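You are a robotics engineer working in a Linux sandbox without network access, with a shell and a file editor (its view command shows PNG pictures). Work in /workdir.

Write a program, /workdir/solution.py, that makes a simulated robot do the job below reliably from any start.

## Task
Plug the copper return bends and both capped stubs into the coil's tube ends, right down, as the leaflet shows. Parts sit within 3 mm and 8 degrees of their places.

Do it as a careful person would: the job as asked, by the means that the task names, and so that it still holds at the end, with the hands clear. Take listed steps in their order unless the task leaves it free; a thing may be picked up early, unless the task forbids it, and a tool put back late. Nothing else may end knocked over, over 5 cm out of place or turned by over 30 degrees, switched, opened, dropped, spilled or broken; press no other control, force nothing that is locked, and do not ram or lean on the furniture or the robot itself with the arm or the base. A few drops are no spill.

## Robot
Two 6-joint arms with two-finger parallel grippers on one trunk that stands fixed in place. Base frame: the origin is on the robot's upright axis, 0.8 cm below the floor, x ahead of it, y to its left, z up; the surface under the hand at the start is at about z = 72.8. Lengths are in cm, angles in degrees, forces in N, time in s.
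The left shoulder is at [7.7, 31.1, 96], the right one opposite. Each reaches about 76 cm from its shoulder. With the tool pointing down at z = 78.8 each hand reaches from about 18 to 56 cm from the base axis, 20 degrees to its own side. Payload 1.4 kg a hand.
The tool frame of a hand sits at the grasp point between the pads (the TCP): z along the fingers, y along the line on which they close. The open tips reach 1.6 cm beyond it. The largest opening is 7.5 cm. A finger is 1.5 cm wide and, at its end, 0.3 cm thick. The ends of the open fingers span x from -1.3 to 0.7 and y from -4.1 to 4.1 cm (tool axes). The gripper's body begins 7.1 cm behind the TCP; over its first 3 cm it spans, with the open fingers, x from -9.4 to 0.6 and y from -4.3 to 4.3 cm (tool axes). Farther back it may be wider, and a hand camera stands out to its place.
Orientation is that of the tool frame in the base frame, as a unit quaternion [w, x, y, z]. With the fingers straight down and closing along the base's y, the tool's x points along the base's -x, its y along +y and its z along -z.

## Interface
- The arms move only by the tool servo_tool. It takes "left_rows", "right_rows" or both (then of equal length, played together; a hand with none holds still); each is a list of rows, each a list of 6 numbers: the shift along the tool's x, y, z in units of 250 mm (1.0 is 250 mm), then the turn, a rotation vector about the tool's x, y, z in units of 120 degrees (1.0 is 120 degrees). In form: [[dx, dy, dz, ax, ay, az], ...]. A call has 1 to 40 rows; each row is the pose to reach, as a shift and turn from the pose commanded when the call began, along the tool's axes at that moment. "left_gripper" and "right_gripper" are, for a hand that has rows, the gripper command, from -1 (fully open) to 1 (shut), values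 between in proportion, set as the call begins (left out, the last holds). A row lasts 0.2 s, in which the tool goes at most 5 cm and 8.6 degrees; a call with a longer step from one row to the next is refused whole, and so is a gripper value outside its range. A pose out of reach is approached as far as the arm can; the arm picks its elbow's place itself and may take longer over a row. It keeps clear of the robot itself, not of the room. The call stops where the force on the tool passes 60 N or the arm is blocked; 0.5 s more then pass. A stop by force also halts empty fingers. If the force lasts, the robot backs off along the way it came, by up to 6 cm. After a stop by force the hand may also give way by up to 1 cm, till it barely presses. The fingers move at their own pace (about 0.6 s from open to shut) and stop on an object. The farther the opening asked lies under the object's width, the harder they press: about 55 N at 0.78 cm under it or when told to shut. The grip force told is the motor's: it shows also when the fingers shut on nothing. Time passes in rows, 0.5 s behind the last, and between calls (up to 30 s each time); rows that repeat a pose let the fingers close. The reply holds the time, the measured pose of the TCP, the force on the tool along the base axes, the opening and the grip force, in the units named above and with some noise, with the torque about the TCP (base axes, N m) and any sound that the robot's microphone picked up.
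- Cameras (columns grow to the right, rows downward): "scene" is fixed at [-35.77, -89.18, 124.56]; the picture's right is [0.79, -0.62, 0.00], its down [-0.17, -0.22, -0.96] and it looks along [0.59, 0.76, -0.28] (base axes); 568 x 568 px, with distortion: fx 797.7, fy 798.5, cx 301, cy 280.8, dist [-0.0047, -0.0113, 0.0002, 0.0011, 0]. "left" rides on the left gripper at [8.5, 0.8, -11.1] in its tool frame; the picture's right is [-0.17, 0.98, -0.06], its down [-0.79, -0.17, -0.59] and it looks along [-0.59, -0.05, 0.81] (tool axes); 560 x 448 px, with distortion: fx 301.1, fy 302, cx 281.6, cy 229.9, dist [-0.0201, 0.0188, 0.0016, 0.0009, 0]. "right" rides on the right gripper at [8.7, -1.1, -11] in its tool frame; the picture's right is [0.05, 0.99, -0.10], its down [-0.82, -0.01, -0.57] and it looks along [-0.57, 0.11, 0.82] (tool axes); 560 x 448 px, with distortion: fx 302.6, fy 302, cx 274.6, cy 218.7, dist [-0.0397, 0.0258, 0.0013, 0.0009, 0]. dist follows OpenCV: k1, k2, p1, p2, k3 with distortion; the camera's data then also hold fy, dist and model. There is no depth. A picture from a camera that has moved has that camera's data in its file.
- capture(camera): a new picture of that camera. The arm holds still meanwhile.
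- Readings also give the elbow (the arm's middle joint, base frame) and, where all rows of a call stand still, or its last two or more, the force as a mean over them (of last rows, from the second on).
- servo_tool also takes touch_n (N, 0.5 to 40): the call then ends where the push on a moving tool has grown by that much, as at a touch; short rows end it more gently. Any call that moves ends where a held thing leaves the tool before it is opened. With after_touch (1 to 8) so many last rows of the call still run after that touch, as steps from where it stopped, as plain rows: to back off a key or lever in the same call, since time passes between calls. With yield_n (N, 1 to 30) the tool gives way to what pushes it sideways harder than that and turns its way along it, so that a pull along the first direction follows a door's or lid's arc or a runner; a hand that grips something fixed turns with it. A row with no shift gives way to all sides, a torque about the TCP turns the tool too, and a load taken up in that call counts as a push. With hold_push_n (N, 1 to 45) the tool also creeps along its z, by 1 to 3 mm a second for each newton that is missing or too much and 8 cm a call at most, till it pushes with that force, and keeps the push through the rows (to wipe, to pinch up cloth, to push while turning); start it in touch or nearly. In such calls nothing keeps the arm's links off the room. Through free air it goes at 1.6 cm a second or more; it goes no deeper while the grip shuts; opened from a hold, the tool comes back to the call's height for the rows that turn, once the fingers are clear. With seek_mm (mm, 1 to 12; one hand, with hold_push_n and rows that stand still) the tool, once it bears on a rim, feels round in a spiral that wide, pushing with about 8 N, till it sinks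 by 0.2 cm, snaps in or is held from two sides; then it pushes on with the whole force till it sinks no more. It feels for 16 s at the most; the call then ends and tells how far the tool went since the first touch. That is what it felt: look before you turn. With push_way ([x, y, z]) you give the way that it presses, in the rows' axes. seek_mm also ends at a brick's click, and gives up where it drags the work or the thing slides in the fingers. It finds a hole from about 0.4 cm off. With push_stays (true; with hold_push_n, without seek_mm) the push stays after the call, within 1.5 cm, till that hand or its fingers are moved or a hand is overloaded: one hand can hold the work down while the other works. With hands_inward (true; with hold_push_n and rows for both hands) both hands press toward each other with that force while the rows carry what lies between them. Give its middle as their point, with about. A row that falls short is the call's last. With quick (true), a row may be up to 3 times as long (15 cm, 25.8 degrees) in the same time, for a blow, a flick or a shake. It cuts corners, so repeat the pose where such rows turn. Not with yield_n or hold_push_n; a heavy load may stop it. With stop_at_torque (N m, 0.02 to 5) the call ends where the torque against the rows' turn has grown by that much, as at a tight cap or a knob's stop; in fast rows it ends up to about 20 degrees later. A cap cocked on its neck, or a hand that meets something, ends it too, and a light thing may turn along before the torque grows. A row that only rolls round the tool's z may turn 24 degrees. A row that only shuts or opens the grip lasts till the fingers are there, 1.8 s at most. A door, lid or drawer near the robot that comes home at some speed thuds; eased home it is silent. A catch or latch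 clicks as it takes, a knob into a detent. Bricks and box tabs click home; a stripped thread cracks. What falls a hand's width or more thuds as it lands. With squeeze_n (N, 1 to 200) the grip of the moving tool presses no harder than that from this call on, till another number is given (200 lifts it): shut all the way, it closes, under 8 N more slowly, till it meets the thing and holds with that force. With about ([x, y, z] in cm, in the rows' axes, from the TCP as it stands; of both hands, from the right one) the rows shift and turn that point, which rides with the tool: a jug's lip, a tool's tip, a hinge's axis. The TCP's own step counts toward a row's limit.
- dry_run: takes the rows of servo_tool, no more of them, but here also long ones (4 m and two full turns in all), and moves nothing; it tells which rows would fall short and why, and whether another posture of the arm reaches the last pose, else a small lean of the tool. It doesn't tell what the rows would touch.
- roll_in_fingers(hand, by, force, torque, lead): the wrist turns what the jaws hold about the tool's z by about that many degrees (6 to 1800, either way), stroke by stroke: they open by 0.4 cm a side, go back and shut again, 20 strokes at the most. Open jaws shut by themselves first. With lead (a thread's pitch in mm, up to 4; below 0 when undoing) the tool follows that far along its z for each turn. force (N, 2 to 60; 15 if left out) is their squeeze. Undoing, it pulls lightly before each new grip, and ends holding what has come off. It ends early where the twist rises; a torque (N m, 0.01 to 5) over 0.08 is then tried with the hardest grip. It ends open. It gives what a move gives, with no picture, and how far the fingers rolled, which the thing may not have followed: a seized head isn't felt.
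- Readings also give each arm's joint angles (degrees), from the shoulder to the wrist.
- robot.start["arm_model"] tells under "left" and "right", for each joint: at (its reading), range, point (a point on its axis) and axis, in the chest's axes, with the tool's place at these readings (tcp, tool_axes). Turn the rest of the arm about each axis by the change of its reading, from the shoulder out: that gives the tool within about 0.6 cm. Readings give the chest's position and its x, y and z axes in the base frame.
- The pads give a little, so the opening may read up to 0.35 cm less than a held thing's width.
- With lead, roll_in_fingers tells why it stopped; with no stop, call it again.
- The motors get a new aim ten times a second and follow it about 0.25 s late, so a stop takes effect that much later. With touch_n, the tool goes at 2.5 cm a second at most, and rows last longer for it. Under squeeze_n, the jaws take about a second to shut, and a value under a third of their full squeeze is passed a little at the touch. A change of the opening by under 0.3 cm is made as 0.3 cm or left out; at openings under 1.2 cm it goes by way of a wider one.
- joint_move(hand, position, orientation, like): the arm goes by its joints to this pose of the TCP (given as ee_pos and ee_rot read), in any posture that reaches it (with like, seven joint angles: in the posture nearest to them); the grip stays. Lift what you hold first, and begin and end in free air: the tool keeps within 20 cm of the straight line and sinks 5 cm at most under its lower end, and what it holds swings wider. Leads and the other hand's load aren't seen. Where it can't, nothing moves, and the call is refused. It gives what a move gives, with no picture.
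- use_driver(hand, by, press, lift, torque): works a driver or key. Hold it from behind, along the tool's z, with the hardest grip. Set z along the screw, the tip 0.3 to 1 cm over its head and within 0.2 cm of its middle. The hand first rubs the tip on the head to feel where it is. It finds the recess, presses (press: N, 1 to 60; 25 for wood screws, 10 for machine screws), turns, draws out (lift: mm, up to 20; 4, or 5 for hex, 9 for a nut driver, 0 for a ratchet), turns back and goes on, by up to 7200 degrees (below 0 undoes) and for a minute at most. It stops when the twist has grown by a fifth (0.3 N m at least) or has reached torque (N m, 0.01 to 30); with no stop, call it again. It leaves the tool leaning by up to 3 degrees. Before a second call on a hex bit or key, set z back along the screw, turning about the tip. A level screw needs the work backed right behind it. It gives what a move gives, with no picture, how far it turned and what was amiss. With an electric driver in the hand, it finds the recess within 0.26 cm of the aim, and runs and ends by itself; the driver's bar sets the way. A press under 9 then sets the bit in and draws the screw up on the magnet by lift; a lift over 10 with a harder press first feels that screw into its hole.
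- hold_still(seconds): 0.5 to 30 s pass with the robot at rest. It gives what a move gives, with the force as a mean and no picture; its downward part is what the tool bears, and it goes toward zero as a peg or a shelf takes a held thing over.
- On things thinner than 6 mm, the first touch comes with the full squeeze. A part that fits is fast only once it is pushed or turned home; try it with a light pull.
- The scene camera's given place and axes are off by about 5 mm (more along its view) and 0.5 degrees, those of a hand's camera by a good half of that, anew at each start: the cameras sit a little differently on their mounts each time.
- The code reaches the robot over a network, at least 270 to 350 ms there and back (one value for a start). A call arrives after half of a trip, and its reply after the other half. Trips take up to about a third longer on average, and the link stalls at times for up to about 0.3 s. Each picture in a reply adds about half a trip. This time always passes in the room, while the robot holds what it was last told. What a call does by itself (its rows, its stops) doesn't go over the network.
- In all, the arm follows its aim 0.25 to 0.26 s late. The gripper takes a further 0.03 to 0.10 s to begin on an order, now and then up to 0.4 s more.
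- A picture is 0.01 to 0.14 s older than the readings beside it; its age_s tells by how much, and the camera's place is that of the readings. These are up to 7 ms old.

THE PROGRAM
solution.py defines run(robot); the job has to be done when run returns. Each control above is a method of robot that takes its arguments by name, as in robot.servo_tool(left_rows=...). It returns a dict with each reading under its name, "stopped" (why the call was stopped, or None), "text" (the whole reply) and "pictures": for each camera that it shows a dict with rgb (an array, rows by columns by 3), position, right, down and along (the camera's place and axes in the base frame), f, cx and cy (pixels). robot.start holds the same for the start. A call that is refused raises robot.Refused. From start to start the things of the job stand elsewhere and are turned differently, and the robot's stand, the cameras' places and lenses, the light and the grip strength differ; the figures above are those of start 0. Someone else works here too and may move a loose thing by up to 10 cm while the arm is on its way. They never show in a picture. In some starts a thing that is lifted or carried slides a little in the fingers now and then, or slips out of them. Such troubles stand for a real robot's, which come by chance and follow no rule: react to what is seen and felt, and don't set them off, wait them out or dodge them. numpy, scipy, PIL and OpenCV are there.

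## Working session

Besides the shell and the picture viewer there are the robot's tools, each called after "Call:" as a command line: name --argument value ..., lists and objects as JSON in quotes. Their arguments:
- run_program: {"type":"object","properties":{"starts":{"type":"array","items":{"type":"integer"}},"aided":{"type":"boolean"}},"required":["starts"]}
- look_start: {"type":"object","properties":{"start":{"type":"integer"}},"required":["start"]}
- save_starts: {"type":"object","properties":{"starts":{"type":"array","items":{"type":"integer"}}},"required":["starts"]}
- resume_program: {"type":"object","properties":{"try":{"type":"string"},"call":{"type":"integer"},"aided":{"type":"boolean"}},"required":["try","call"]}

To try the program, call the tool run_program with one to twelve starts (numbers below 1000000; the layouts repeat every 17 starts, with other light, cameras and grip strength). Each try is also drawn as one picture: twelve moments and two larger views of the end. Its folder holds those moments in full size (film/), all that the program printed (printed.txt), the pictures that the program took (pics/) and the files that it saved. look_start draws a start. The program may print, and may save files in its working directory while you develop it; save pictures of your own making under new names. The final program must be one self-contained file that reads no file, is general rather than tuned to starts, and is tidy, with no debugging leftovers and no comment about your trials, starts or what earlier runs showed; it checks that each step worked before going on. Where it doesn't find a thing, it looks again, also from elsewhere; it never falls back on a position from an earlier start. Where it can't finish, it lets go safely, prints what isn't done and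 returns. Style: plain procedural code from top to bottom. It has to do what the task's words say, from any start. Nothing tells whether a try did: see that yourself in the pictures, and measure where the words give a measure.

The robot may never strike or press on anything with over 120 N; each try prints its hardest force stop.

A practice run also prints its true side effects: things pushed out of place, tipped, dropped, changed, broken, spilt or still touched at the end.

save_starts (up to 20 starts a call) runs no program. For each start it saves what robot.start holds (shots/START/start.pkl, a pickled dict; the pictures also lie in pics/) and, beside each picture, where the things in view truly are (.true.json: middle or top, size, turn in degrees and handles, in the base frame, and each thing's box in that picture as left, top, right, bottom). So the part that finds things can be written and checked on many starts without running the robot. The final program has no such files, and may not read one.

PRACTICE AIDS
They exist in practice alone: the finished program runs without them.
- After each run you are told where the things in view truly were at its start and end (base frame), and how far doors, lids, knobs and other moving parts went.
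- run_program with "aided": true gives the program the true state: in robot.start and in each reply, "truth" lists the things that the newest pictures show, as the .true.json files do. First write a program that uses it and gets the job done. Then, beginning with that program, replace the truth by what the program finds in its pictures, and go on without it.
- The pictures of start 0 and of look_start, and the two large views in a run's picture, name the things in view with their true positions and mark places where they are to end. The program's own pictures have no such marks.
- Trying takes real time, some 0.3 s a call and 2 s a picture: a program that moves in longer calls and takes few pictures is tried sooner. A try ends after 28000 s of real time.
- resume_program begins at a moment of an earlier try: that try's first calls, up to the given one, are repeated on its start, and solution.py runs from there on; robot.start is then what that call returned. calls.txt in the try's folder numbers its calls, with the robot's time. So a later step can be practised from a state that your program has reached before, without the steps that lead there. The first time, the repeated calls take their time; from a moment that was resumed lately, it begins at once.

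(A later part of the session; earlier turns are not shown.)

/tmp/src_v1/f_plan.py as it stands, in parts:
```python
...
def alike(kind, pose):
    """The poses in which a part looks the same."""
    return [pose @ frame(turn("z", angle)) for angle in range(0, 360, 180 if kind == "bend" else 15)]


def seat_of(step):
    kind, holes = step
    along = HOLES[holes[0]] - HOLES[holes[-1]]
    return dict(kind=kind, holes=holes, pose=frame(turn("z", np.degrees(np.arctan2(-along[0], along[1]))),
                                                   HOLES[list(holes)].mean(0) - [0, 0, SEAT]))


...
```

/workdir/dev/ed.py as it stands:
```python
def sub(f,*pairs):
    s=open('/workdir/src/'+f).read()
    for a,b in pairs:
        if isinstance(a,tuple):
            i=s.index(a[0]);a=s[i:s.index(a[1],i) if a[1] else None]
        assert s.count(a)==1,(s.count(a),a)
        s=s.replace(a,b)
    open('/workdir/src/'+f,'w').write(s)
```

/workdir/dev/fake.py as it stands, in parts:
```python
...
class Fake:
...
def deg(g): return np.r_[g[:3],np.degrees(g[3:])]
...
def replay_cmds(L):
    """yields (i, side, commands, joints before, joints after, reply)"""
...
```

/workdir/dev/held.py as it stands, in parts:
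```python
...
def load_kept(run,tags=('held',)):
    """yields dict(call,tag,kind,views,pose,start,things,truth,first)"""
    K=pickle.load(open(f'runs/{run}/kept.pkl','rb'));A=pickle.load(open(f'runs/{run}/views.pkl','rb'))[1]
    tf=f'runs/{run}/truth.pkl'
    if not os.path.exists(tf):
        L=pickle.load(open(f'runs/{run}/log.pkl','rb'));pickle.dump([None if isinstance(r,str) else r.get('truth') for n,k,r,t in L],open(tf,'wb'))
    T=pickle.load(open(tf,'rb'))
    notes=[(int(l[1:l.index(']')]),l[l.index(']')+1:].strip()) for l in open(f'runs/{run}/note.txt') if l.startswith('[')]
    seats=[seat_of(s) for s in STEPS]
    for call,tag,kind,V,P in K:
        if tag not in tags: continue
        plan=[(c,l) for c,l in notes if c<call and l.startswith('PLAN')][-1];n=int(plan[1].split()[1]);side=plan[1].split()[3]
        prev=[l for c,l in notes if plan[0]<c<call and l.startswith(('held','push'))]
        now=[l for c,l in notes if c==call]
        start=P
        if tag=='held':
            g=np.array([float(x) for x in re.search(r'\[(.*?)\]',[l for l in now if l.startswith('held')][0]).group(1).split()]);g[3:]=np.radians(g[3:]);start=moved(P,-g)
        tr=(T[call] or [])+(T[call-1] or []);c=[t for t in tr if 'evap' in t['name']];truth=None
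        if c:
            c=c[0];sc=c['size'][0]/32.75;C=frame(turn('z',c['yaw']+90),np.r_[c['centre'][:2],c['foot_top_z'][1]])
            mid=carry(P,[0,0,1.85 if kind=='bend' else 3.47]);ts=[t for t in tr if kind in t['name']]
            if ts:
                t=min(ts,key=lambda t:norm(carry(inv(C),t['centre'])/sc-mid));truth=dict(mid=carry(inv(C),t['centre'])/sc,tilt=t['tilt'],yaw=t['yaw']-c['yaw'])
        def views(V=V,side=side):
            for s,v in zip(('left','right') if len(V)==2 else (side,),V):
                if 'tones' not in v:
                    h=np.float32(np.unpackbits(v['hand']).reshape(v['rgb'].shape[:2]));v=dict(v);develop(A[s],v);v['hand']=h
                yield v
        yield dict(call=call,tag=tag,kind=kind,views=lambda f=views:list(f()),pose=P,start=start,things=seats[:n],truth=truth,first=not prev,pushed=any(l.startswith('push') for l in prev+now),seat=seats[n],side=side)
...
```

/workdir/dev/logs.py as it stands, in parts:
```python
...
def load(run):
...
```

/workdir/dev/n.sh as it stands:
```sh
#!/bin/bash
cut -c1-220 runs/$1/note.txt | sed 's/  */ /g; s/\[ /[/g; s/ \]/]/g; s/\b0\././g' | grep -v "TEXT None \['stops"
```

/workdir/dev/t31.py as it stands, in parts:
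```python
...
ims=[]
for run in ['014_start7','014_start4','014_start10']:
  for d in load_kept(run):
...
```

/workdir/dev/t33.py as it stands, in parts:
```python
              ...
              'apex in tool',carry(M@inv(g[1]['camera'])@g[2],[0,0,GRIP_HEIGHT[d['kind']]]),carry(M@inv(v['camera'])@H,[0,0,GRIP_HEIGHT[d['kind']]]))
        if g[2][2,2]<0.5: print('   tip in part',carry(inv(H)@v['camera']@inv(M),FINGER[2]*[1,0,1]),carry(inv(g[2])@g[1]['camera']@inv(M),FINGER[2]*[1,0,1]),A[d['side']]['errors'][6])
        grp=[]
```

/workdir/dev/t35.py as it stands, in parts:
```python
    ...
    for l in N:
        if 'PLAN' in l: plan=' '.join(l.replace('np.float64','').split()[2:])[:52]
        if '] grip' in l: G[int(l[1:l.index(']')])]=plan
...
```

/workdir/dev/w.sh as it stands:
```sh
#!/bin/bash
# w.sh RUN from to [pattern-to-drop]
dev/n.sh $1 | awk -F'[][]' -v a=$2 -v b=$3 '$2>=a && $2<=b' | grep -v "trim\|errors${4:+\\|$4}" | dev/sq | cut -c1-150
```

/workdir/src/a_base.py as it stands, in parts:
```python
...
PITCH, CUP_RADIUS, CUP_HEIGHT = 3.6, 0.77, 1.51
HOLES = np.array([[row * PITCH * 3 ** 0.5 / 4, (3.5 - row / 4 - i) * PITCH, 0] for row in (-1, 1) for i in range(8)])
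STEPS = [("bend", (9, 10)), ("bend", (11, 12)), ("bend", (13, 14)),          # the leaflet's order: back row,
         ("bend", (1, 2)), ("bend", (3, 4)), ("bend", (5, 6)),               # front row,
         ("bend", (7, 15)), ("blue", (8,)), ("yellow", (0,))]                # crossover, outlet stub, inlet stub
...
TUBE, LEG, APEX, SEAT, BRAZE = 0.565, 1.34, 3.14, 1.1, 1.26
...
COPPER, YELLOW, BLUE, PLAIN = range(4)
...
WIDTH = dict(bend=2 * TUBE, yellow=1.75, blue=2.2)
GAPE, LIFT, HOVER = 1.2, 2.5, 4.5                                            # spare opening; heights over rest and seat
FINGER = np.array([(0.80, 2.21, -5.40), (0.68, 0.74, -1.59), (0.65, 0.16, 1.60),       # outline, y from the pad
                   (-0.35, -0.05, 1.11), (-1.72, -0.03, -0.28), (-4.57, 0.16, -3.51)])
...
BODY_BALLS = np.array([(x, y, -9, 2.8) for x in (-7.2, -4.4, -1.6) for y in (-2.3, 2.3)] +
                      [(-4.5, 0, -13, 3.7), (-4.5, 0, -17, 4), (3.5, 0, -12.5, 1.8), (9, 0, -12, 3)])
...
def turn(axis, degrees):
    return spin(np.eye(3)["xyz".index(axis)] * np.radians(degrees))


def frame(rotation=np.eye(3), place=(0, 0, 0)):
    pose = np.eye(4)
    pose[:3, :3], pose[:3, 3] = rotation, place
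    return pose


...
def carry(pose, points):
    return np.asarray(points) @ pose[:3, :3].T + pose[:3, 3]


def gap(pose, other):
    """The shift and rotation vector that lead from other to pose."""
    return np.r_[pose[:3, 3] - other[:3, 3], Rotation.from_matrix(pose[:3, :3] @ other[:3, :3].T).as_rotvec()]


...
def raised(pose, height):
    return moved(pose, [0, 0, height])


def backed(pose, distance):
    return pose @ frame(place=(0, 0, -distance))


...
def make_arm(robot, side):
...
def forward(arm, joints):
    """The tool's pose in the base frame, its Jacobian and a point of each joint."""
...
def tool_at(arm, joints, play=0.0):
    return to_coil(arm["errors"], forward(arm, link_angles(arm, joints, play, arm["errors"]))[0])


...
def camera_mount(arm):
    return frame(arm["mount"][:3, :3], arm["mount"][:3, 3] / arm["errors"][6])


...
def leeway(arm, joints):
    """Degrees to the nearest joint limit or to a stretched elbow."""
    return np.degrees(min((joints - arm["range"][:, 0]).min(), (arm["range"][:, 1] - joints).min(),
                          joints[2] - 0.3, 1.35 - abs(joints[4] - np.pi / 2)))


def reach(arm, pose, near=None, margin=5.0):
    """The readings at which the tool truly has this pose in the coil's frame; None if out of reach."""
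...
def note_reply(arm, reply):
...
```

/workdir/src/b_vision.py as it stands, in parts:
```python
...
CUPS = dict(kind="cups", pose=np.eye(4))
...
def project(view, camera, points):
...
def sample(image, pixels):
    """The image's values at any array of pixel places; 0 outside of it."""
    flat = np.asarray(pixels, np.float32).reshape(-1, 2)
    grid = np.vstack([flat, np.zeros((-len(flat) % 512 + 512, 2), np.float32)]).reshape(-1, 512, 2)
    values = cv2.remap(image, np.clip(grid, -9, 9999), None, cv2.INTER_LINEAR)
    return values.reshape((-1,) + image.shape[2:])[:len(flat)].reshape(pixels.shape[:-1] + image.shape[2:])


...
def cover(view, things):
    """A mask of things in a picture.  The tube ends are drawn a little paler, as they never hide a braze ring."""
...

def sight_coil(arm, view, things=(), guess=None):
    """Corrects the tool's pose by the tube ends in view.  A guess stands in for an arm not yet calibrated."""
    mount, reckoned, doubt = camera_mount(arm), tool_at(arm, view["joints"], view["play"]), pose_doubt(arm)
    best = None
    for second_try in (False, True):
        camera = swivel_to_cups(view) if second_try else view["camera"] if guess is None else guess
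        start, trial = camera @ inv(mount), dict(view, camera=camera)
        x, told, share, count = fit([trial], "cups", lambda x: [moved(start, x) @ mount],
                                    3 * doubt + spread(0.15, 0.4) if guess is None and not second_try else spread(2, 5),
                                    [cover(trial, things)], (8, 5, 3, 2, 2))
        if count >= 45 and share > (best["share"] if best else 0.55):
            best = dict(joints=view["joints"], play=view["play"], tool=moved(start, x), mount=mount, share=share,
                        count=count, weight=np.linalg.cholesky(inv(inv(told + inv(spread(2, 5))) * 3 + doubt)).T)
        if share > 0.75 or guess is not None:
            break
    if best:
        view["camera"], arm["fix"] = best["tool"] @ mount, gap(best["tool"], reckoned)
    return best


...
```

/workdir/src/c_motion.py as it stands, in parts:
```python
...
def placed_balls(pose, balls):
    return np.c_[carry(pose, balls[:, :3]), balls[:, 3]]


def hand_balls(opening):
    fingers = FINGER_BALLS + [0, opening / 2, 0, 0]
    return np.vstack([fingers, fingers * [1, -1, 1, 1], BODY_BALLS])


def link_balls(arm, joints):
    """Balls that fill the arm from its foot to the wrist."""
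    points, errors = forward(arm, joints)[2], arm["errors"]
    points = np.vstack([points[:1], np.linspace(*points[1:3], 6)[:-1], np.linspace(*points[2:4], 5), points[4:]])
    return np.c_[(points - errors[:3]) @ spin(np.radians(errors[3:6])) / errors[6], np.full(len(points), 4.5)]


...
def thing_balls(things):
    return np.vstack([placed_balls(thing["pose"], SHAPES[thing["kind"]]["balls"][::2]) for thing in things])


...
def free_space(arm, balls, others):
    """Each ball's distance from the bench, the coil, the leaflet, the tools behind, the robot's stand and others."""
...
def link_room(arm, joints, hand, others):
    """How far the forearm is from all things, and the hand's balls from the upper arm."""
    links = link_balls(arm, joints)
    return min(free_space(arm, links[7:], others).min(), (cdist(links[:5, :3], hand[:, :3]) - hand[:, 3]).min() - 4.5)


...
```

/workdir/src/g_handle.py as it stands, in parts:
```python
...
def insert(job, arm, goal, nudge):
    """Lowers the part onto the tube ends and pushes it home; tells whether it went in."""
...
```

View /workdir/v/a.png

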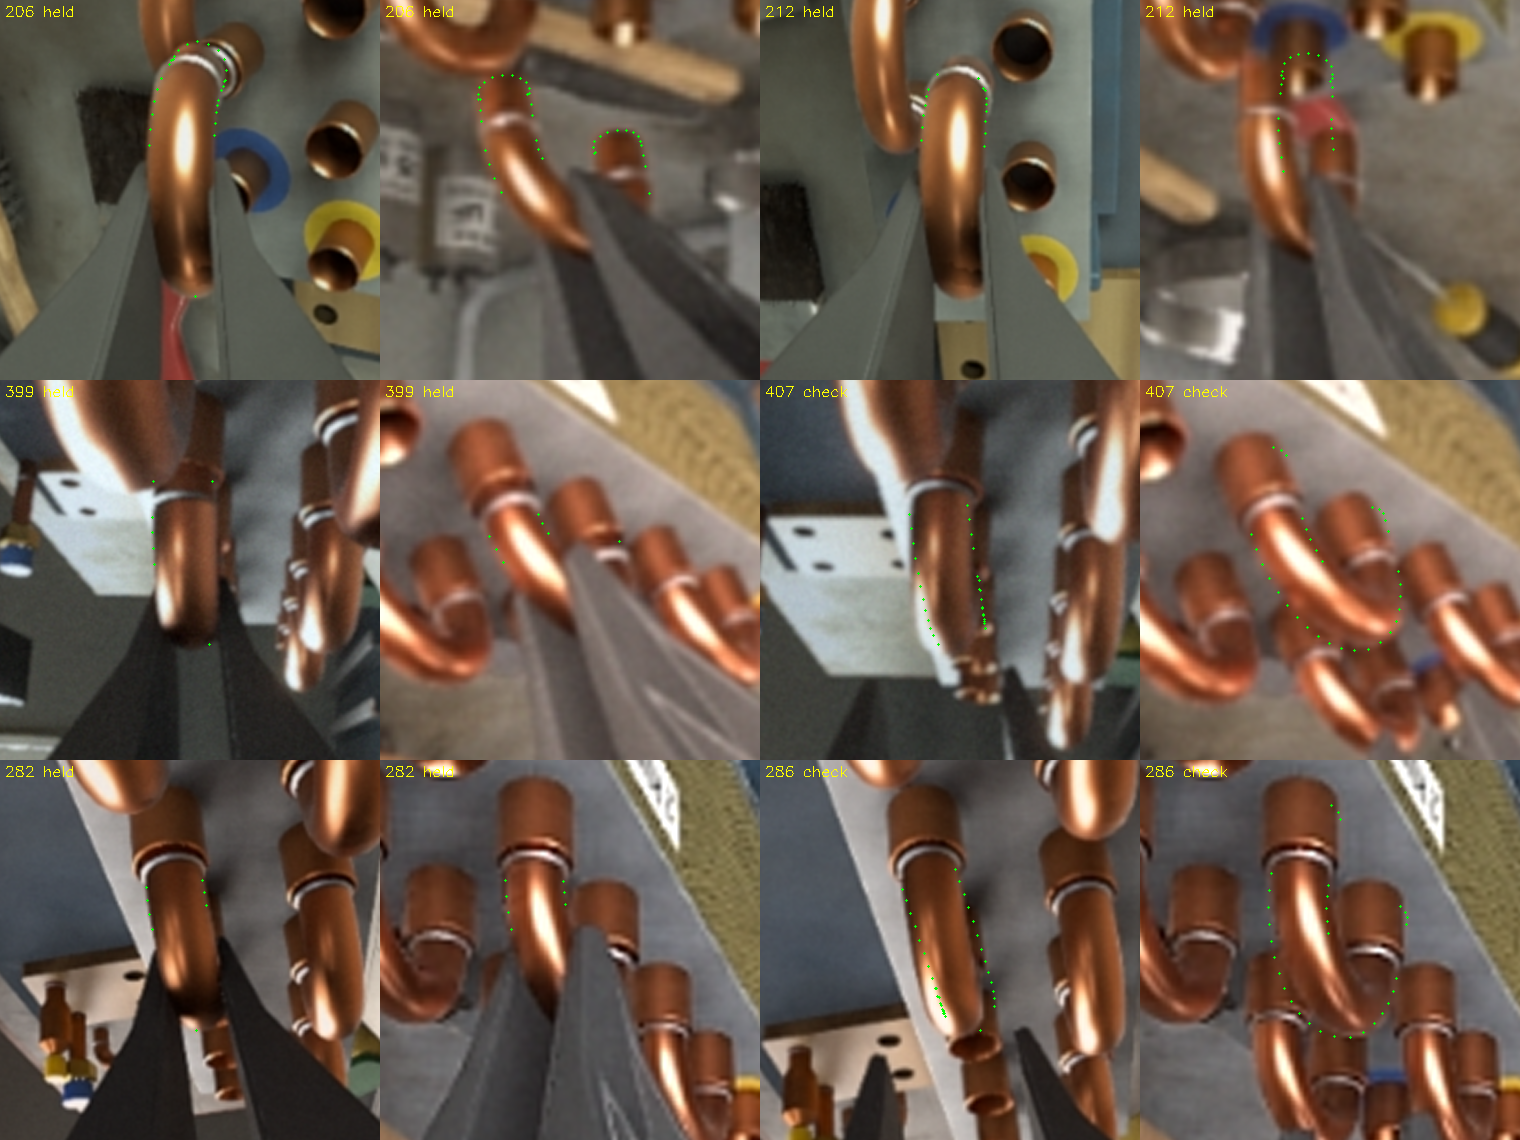

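```bash
cd /workdir && D="part 10\|part 4\|part 1.8\|FOUND"; dev/w.sh 015_start3 360 384 "$D"; echo; dev/w.sh 015_start9 105 134 "$D"; dev/w.sh 015_start9 392 417 "$D"; dev/w.sh 015_start9 455 512 FOUND; echo; dev/w.sh 015_start10 100 180 "$D"; echo; dev/w.sh 015_start11 240 320 "$D\|off\|held"; echo;  grep -h "PLAN" runs/015_*/note.txt | grep -c "0.00 ("
```

```text
[360] held [-.03 -.02 .02 .02 .76 .14] .61 [(.77, 155), (.87, 124)]
[360] push 14 [-.01 -.08 -.04 -1.4 -.35 -.15] TRUE [.01 .05 -.06] 1
[364] check .92 .96 [-.09 -. -.05 -.57 2.81 .06] TRUE [. -.04 -.06] 0
[364] PLAN 6 bend right [-8. -29. -13.] .00 (-79, 12, 0, (.4)) 1.78 2.05
[373] part 0 [-.06 .02 -.03 .14] .91 tool [.18 .02 .11 .15 .59 .06]
[376] grip 1.21 [.32 -.07 .26 .26 .86 .13]
[382] held [-.81 -.26 .2 -3.87 6.89 3.2] .98 [(.82, 157), (.8, 151)]
[382] SETBACK the part sits badly in the fingers
[383] PUT [-7.45 -15.97 -11.9] .00

[105] held [-.02 .01 .02 -.06 .16 -.52] .93 [(.82, 188), (.9, 342)]
[105] push 8 [-.05 .01 .04 1.33 1.81 -.68] TRUE [-.02 -.05 .04] 2
[109] check .90 .91 [-.03 . -.02 .12 .54 -.3] TRUE [-.02 -.05 -.06] 0
[109] PLAN 1 bend right [2. -23. -12.] 1.00 (-24, 27, 0, (1.2)) 1.23 1.09
[119] part 0 [. -.04 .03 -.78] .98 tool [-.06 -.22 .03 .01 -.4 -.7]
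[122] grip 1.15 [-. -.01 .02 -.45 -.35 -.7]
[129] held [.65 .02 .01 2.19 -11.34 -.05] .94 [(.86, 360), (.94, 274)]
[129] SETBACK the part sits badly in the fingers
[130] PUT [-8.58 -11.9 -12.5] 1.00
[131] TEXT stopped in row 18 (right hand): the held thing left the tool; the commanded pose is now the measured one []
[133] SETBACK the part slipped out of the fingers
[393] held [.07 -.05 -. -.8 -1.53 1.86] 1.00 [(.82, 319), (.88, 152)]
[393] push 8 [-.12 -.04 .09 -1.89 .76 .75] TRUE [-.08 .04 .04] 3
[397] check .96 .98 [-.05 -.02 -.02 -.23 1. -.16] TRUE [.02 .05 -.06] 0
[397] PLAN 6 bend right [-2. -31. -13.] .20 (79, 12, 0, (.4)) 3.00 1.27
[406] part 0 [.12 -. .01 1.25] .39 tool [-.22 .19 -.29 -.27 -.52 1.09]
[409] grip 1.00 [-.34 .19 -.27 -.18 -.71 -.24]
[415] held [-.1 -1.42 .49 -29.26 4.09 38.04] .97 [(.79, 159), (.91, 127)]
[415] SETBACK the part sits badly in the fingers
[416] PUT [-9.25 -9.03 -11.9] .00
[457] PLAN 6 bend right [-9. -9. -12.] -.00 (79, 12, 0, (.4)) 2.08 1.27
[460] part 10 [.1 .12 -.08 -.11] .93 tool [.19 -.11 -.18 -.71 -.17 -.08]
[462] part 4 [1.58 1.9 . .69] .00 tool [2.17 .28 -.65 -.13 -.03 .6]
[462] SETBACK a part is not where it was seen
[497] PLAN 6 bend right [-10. -2. -12.] -.00 (79, 12, 0, (.4)) 2.92 1.27
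[500] part 10 [.19 .02 -.14 -.31] .92 tool [.35 -.02 -.25 -.02 -.43 .05]
[502] part 4 [-.04 .01 .01 -.06] .91 tool [-.23 -.04 -.15 -.37 -.1 -.43]
[504] part 1.80 [-.01 -.01 .01 -.1] .92 tool [-.14 -.08 -.12 -.08 -.08 -.07]
[506] part 0 [.04 .05 .04 -.09] .95 tool [-.24 -.07 -.19 .02 -.37 -.01]
[509] grip .00 [-.63 -.39 -.7 .73 -.98 -.04]
[511] SETBACK a grip missed its part

[108] part 0 [.04 -.02 .04 .95] .96 tool [. . .07 .29 -.11 1.11]
[111] grip 1.29 [.07 .09 .11 -.05 .14 1.22]
[119] held [-1.01 .76 .21 14.67 14.15 2.02] .97 [(.69, 287), (.84, 207)]
[119] SETBACK the part sits badly in the fingers
[120] PUT [-12.01 -5.12 -11.9] .00
[161] PLAN 1 bend right [-7. -29. -13.] -.00 (-79, 12, -22, (.4)) 1.90 3.34
[170] part 0 [. .02 .01 .01] .96 tool [-.02 -.03 .05 -.02 .01 -.03]
[173] grip 1.29 [.19 -.03 .22 -.15 .42 .09]
[179] held [-.46 .39 .11 2.78 2.36 -.27] .98 [(.73, 292), (.85, 211)]
[179] SETBACK the part sits badly in the fingers
[180] PUT [-11.49 1.02 -10.87] .36

[256] push 0 [.31 -.48 1.18 .09 4.93 -4.61] TRUE [.54 -.47 1.17] 5
[295] push 0 [-.01 .03 1. -1.83 -.76 .95] TRUE [.12 .08 .98] 1
[299] push 8 [-.1 -.09 .76 -2.28 .44 .71] TRUE [.03 -.02 .69] 2
[303] push 14 [-.12 -.09 -.04 -1.01 1.38 .66] TRUE [.03 -.02 -.08] 0
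[307] check .90 .93 [-.08 .04 -.05 -.13 2.08 -.45] TRUE [.03 -.02 -.08] 0
[307] PLAN 4 bend left [-7. 23. -12.] 1.00 (36, 12, 0, (1.2)) 1.31 1.22
[307] SETBACK there is no clear way
[308] TEXT ['right hand out of reach, approached as far as the arm can: row 16 (row 16: the arm would meet the other arm; short by .6 cm and 1.0 degre
[311] TEXT ['right hand out of reach, approached as far as the arm can: row 1 (row 1: the arm would meet the other arm; short by .4 cm and 1.0 degrees
[314] TEXT ['right hand out of reach, approached as far as the arm can: row 1 (row 1: the arm would meet the other arm; short by .5 cm and 1.0 degrees
[317] TEXT ['right hand out of reach, approached as far as the arm can: row 1 (row 1: the arm would meet the other arm; short by .6 cm and 1.0 degrees

21
```

```bash
cd /workdir && cat > dev/t36.py <<'E'
from held import *
for run,c in (('015_start3',382),('015_start9',129),('015_start10',119),('015_start10',179)):
    A=pickle.load(open(f'runs/{run}/views.pkl','rb'))[1];A['left']['partner'],A['right']['partner']=A['right'],A['left']
    d=[d for d in load_kept(run) if d['call']==c][0];arm=A[d['side']];v=d['views']()[d['side']=='right'];T=v['camera']@inv(camera_mount(arm));H=inv(T)@d['pose'];others=thing_balls([CUPS]+d['things'])
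    g=min(alike('bend',d['seat']['pose']),key=lambda p:norm(gap(p,d['pose'])[3:]));tool=g@inv(H);balls=hand_balls(WIDTH['bend']+GAPE)
    print(run,c,'toolz',tool[2,2].round(2),'tip in part',carry(inv(H),FINGER[2]*[1,0,1]))
    for op in (WIDTH['bend']+GAPE,WIDTH['bend']+.4,WIDTH['bend']):
        balls=hand_balls(op);f=free_space(arm,placed_balls(tool,balls),others);r=f+.5-.075*norm(balls[:,:3],axis=1);i=r.argmin();print('  open',round(op,2),'room',r[i].round(2),'free',f[i].round(2),balls[i],'minfree',f.min().round(2))
    for p in (tool,backed(tool,4),raised(tool,HOVER)):
        q=reach(arm,p,None,-50);print('  q',q is not None and (np.degrees(q).round(),round(leeway(arm,q),1),round(link_room(arm,q,placed_balls(p,balls),others),1)))
print(np.degrees(arm['range']).round().tolist())
for run in ('015_start11','014_start10','014_start14'):
    L=pickle.load(open(f'runs/{run}/log.pkl','rb'));A={s:make_arm(Fake(L),s) for s in('left','right')}
    for i,s,C,b,a,r in replay_cmds(L):
        if 'meet the other' in r['text']:
            row=int(re.search(r'row (\d+):',r['text']).group(1));o='left' if s=='right' else 'right';note_reply(A[o],r);B=[]
            for x,q in((A[s],C[row]),(A[o],A[o]['joints'])): B.append(np.vstack([link_balls(x,q),placed_balls(tool_at(x,q),BODY_BALLS)]))
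            D=cdist(B[0][:,:3],B[1][:,:3])-B[0][:,3:]-B[1][:,3];print(run,i,s,row,len(C),D.min().round(1),np.unravel_index(D.argmin(),D.shape),re.search(r'short by [\d.]+',r['text']).group(0))
    del L
E
OMP_NUM_THREADS=1 python3 dev/t36.py | dev/sq | sed 's/np.int64//g'; dev/w.sh 015_start11 196 296 "part 10\|part 4\|part 1.8" | cut -c1-90
```

```text
015_start3 382 toolz -.08 tip in part [.59 -.55 3.02]
 open 2.33 room 1.13 free .78 [.4 1.27 1.35 .25] minfree .78
 open 1.53 room 1.44 free 1.07 [.4 .86 1.35 .25] minfree 1.04
 open 1.13 room 1.61 free 1.23 [.4 .66 1.35 .25] minfree 1.19
 q (array([25., 43., 136., -84., 38., -93.]), (3.6), (6.8))
 q (array([20., 41., 143., -87., 33., -95.]), (.6), (7.9))
 q (array([25., 32., 137., -75., 38., -93.]), (13.4), (8.1))
015_start9 129 toolz -.89 tip in part [.24 -.07 2.04]
 open 2.33 room 1.68 free 1.32 [.4 1.27 1.35 .25] minfree 1.32
 open 1.53 room 1.67 free 1.29 [.4 .86 1.35 .25] minfree 1.29
 open 1.13 room 1.65 free 1.27 [.4 .66 1.35 .25] minfree 1.27
 q (array([25., 65., 29., 62., 74., -59.]), (11.7), (11.1))
 q (array([24., 59., 32., 65., 74., -61.]), (15.0), (14.9))
 q False
015_start10 119 toolz -.03 tip in part [.63 .48 3.01]
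 open 2.33 room -.46 free -.51 [-4.5 1.47 -3.8 .5] minfree -.71
 open 1.53 room -.45 free -.5 [-4.5 1.06 -3.8 .5] minfree -.52
 open 1.13 room -.45 free -.5 [-4.5 .86 -3.8 .5] minfree -.5
 q (array([58., 57., 119., -82., 150., -122.]), (-4.1), (2.3))
 q (array([64., 55., 125., -85., 156., -121.]), (-3.0), (-.9))
 q (array([58., 47., 123., -75., 150., -122.]), (-4.2), (2.2))
015_start10 179 toolz -.22 tip in part [.67 .27 2.92]
 open 2.33 room .18 free -.09 [.1 1.77 -2.5 .6] minfree -.09
 open 1.53 room .39 free .17 [-3. .96 -2. .35] minfree .17
 open 1.13 room .45 free .23 [-3. .76 -2. .35] minfree .23
 q (array([57., 43., 124., -55., 143., -95.]), (23.3), (3.4))
 q (array([63., 38., 130., -52., 148., -91.]), (19.1), (-.1))
 q (array([57., 34., 125., -46., 143., -95.]), (23.2), (3.4))
[[-148.0, 173.0], [-88.0, 118.0], [2.0, 175.0], [-88.0, 88.0], [2.0, 178.0], [-118.0, 118.0]]
015_start11 308 right 16 37 .8 ((11), (22)) short by .6
015_start11 311 right 1 29 -.7 ((11), (22)) short by .4
015_start11 314 right 1 29 -.8 ((11), (22)) short by .5
015_start11 317 right 1 28 -.8 ((11), (22)) short by .6
014_start10 948 right 4 8 2.0 ((11), (14)) short by .9
014_start14 1139 left 7 22 4.4 ((11), (14)) short by .1
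[196] held [-. -.01 . .05 .08 .11] .98 [(.83, 366), (.96, 156)]
[196] push 8 [-. -.06 .02 -1.14 .21 .] TRUE [-.03 .02 .02] 1
[200] check .95 .96 [.01 -.04 -.03 -.2 .15 -.47] TRUE [-.03 .02 -.08] 0
[200] PLAN 3 bend right [-4. -29. -13.] -.00 (-90, 12, 0, (.5)) 1.48 2.11
[209] part 0 [.05 .01 .05 -.3] .96 tool [-.1 -.02 -.17 .19 -.14 -.29]
[212] grip 1.14 [-.09 -.02 -.15 .19 -.13 -.27]
[218] held [.12 .55 .24 13.6 1.36 -2.37] .92 [None, None]
[224] held [.51 .32 -.23 -.66 -6.08 6.54] .71 [(.79, 235), None]
[227] held [-.43 -.23 .16 .21 5.32 -4.33] .97 [(.68, 255), (.85, 178)]
[227] off [1.32 -1.04 -.2] [1.43 -.39 5.31]
[234] held [-.09 -.05 .06 -.17 .27 -.13] .96 [(.78, 260), (.86, 146)]
[234] off [.34 -.55 -.16] [.07 -.39 7.11]
[241] held [-.02 -.02 .01 -.24 .19 -.53] .98 [(.77, 259), (.84, 143)]
[241] off [.31 -.54 -.17] [.09 -.42 7.2]
[248] held [. -.03 -. -.36 .13 -.58] .97 [(.77, 267), (.84, 146)]
[248] off [.31 -.52 -.16] [.07 -.41 6.52]
[256] held [.01 -.03 -.01 -.47 -.4 -.16] .95 [(.78, 269), (.84, 144)]
[256] push 0 [.31 -.48 1.18 .09 4.93 -4.61] TRUE [.54 -.47 1.17] 5
[261] held [-.92 -.71 .29 7.5 -3.05 -6.61] .92 [None, (.86, 210)]
[267] held [.74 .69 -.29 -8.91 2.8 3.27] .62 [None, (.86, 185)]
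[270] held [.08 .08 -.01 .11 -.65 .] .96 [(.79, 249), (.86, 143)]
[270] off [.23 -.14 -.] [.59 -.41 -.85]
[276] held [.04 . -.01 .12 -.63 .15] .96 [(.81, 290), (.89, 132)]
[276] off [-.09 .17 .04] [.04 -.97 -1.08]
[280] held [-.01 -.03 -.01 -.63 .03 -.34] .93 [(.79, 294), (.91, 141)]
[280] off [-.09 -.11 .] [.06 -1.63 -1.17]
[287] held [-.02 -.07 . -1.05 -.34 -.51] .95 [(.8, 294), (.88, 138)]
[287] off [.07 -.13 .] [.04 -2.74 -1.39]
[295] held [-. .04 -.01 .69 .86 .3] .96 [(.8, 295), (.86, 134)]
[295] push 0 [-.01 .03 1. -1.83 -.76 .95] TRUE [.12 .08 .98] 1
```

```bash
cd /workdir && cat > dev/t37.py <<'E'
from held import *
for run in sys.argv[1:]:
    N=open(f'runs/{run}/note.txt').read().split('\n');G={}
    for l in N:
        if 'PLAN' in l: plan=l.replace('np.float64','');m=re.search(r'(left|right) \[(.*?)\] (\S+) (\(.*?\)\))',plan)
        if '] part 0' in l: tz=l.split('tool [')[1].split()[2]
        if '] grip' in l and float(m.group(3))<.5: G[int(l[1:l.index(']')])]=(m.group(1)[0],m.group(3),m.group(4),tz,l.split()[2])
    if not G: continue
    K=[d for d in load_kept(run) if d['first']];AA=pickle.load(open(f'runs/{run}/views.pkl','rb'))[1]
    L=pickle.load(open(f'runs/{run}/log.pkl','rb'));A={s:make_arm(Fake(L),s) for s in('left','right')};H={}
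    for i,s,C,b,a,r in replay_cmds(L):
        F=lambda q:forward(A[s],q)[0];H[i]=(gap(F(a),F(b))[2],r[s+'_force'][2])
        if i in G:
            d=[d for d in K if i<d['call']<i+14];tip=None
            if d: d=d[0];v=d['views']()[s=='right'];M=inv(d['pose'])@v['camera']@inv(camera_mount(AA[s]));tip=np.r_[abs(carry(M,FINGER[2]*[1,0,1])[0]),np.degrees(np.arccos(abs(M[0,1])))].round(2)
            n=int(os.environ.get('B',3));print(run[9:],i,*G[i],'dz',np.array([H[j][0] for j in range(i-n+1,i+1)]),'F',np.array([H[j][1] for j in [i-n-1]+list(range(i-n+1,i+1))]).round(),'tip',tip)
    del L
E
export OMP_NUM_THREADS=1; python3 dev/t37.py 015_start{3,6,9,0} > /tmp/o1 &  python3 dev/t37.py 015_start{10,11,12,13,5} > /tmp/o2; wait; cat /tmp/o1 /tmp/o2 | dev/sq
```

```text
Traceback (most recent call last):
  File "/workdir/dev/t37.py", line 7, in <module>
    if '] grip' in l and float(m.group(3))<.5: G[int(l[1:l.index(']')])]=(m.group(1)[0],m.group(3),m.group(4),tz,l.split()[2])
                               ^^^^^^^
AttributeError: 'NoneType' object has no attribute 'group'
Traceback (most recent call last):
  File "/workdir/dev/t37.py", line 7, in <module>
    if '] grip' in l and float(m.group(3))<.5: G[int(l[1:l.index(']')])]=(m.group(1)[0],m.group(3),m.group(4),tz,l.split()[2])
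                               ^^^^^^^
AttributeError: 'NoneType' object has no attribute 'group'
```

```bash
cd /workdir && python3 - <<'E'
s=open('dev/t37.py').read().replace("and float(m.group(3))","and m and float(m.group(3))");open('dev/t37.py','w').write(s)
E
export OMP_NUM_THREADS=1; python3 dev/t37.py 015_start{3,6,9,0} > /tmp/o1 &  python3 dev/t37.py 015_start{10,11,12,13,5} > /tmp/o2; wait; cat /tmp/o1 /tmp/o2 | dev/sq
```

```text
3 376 r .00 (-79, 12, 0, (.4)) .11 1.21 dz [-.2 .04 .01] F [1. 3. 2. 2.] tip [.59 85.71]
3 435 r .00 (79, 42, -22, (.4)) .04 .97 dz [-.18 .07 .32] F [2. 2. 1. .] tip [.38 85.56]
6 286 l -.00 (90, 12, 0, (.5)) -.01 1.30 dz [-.24 .05 -.01] F [2. 2. . 1.] tip [.73 89.13]
9 308 r -.00 (-90, 42, 62, (.5)) .09 1.20 dz [-.26 .07 .01] F [2. 4. 2. -.] tip None
9 326 r .00 (-90, 12, -22, (.5)) -.36 1.25 dz [-.33 -.12 -.] F [2. 1. -. 1.] tip [.79 88.68]
9 409 r .20 (79, 12, 0, (.4)) -.29 1.00 dz [-.01 .08 .02] F [2. 2. . .] tip [.27 69.68]
9 509 r -.00 (79, 12, 0, (.4)) -.19 .00 dz [-.02 .06 .76] F [1. 3. 1. -.] tip None
9 558 r -.00 (79, 12, 0, (.4)) -.04 1.09 dz [-.07 .07 .06] F [1. 3. -. 1.] tip [.31 81.3]
0 472 l -.00 (79, -3, 22, (.4)) -.41 .00 dz [.03 .04 .26] F [11. 11. 6. .] tip None
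0 519 l -.00 (79, 27, -22, (.4)) .19 1.23 dz [-.24 -. .02] F [1. 1. 1. 5.] tip None
0 570 l -.00 (-90, -18, 62, (.8)) -.81 .00 dz [.08 .05 .02] F [10. 7. 3. 1.] tip None
10 111 r -.00 (-79, 12, -22, (.4)) .07 1.29 dz [-.11 .02 .05] F [1. 3. 2. -.] tip [.63 89.82]
10 173 r -.00 (-79, 12, -22, (.4)) .05 1.29 dz [-.23 .02 -.] F [1. 2. -. .] tip [.67 81.24]
10 234 l .00 (90, 12, 22, (.5)) .01 1.29 dz [-.31 .05 .] F [1. 4. 2. 1.] tip None
10 250 l -.00 (90, 42, 0, (.5)) -.06 1.32 dz [-.22 .04 .06] F [1. 5. 3. 2.] tip None
10 489 l -.00 (90, 27, 0, (.5)) -.12 1.12 dz [-.09 .06 .03] F [1. 2. . 1.] tip None
10 509 r -.00 (90, -18, 62, (.8)) -.61 1.06 dz [.04 .08 .05] F [6. 6. . 2.] tip [.17 86.25]
10 558 r .00 (79, -3, 22, (.4)) -.24 1.29 dz [-.42 .05 .07] F [1. 1. . 1.] tip [.5 79.38]
11 212 r -.00 (-90, 12, 0, (.5)) -.17 1.14 dz [-.04 .05 .06] F [1. 2. 1. 1.] tip [.32 88.42]
12 200 r -.00 (-90, 42, -22, (.5)) .08 1.40 dz [-.38 .04 .01] F [2. 2. -. 1.] tip [1.02 87.37]
13 269 l -.00 (90, 12, 0, (.5)) -.01 1.25 dz [-.16 -.12 .] F [-. 2. . -1.] tip [.75 89.56]
```

```bash
cd /workdir && cat > /tmp/e.py <<'E'
import sys;sys.path.insert(0,'dev')
from ed import sub
sub('b_vision.py',
("def sight_coil(",'''def slide_to_coil(view, things):
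    """The camera's pose after that slide of the coil which best puts copper on its tubes and none round them."""
    middles = HOLES - [0, 0, 0.9]
    tubes = np.vstack([middles] + [carry(thing["pose"], [0, 0, APEX]) for thing in things])
    around = np.vstack([middles + [0, PITCH / 2, -0.5], middles * [2, 1, 1.6], middles[[0, 7, 8, 15]] * [1, 1.27, 1]])
    around = around[sample(cover(view, [CUPS, *things]), project(view, view["camera"], around)) == 0]
    copper = (np.clip(view["tones"][..., COPPER] * 2 - 0.5, 0, 1) - 0.3) * (1 - view["hand"])
    copper, best = cv2.GaussianBlur(copper, (0, 0), 2.5), (-np.inf, None)
    shifts = np.mgrid[-11:11.1:0.44, -11:11.1:0.44, :1].reshape(3, -1).T
    for yaw in np.arange(-15, 15.1, 1.5):
        on, off = (sample(copper, project(view, view["camera"], points @ turn("z", -yaw) + shifts[:, None])).sum(1)
                   for points in (tubes, around))
        scores = on - 0.5 * off - 0.1 * norm(shifts, axis=1)
        best = max(best, (scores.max(), frame(turn("z", yaw), shifts[scores.argmax()])), key=lambda entry: entry[0])
    return inv(best[1]) @ view["camera"]


def sight_coil('''))
E
python3 /tmp/e.py; cat > dev/t38.py <<'E'
from held import *
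import time
rng=np.random.default_rng(1);res=[];FX=[];tt=[]
for run in sys.argv[1:]:
  A=pickle.load(open(f'runs/{run}/views.pkl','rb'))[1];last=None
  for d in load_kept(run,('held','check')):
    final=d['tag']=='check' and d['call']==last and last!=done;last=d['call']
    if d['first'] and d['tag']=='held' or final:
      done=last if final else None
      for s,v in zip(('left','right'),d['views']()):
        if s==d['side'] and not final: continue
        things=[seat_of(x) for x in STEPS] if final else d['things']
        if not v['seen']: print('unseen',run,d['call']);continue
        D=tool_at(A[s],v['joints'],v['play'])@camera_mount(A[s])@inv(v['camera']);FX.append(deg(gap(D,np.eye(4))))
        for j in range(2):
            S=frame(turn('z',rng.normal()*3*j),np.r_[rng.normal(size=2)*3*j,0]);t=time.time()
            c=slide_to_coil(dict(v,camera=S@D@v['camera']),things);tt.append(time.time()-t);g=deg(gap(c@inv(v['camera']),np.eye(4)));ok=norm(g[:2])<1;res.append(ok)
            if not ok: print(run,d['call'],final,j,v['seen'],g.round(1))
print(np.mean(res),len(res),np.mean(tt),'fix std',np.std(FX,0),'max',np.abs(FX).max(0))
E
export OMP_NUM_THREADS=1; python3 dev/t38.py 015_start{6,8,12} > /tmp/o1 &  python3 dev/t38.py 015_start{13,14,16} > /tmp/o2; wait; cat /tmp/o1 /tmp/o2 | dev/sq
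```

```text
1.0 66 .06232306812748765 fix std [.03 .08 .05 .1 .14 .11] max [.11 .17 .11 .28 .51 .29]
015_start13 275 False 1 (.57, 247) [-.1 7.2 -. -. .1 1.5]
015_start16 84 False 1 (.89, 349) [.1 -3.4 . .2 .3 -1.1]
.9696969696969697 66 .0626180786075014 fix std [.07 .09 .05 .11 .16 .13] max [.24 .19 .15 .29 .49 .26]
```

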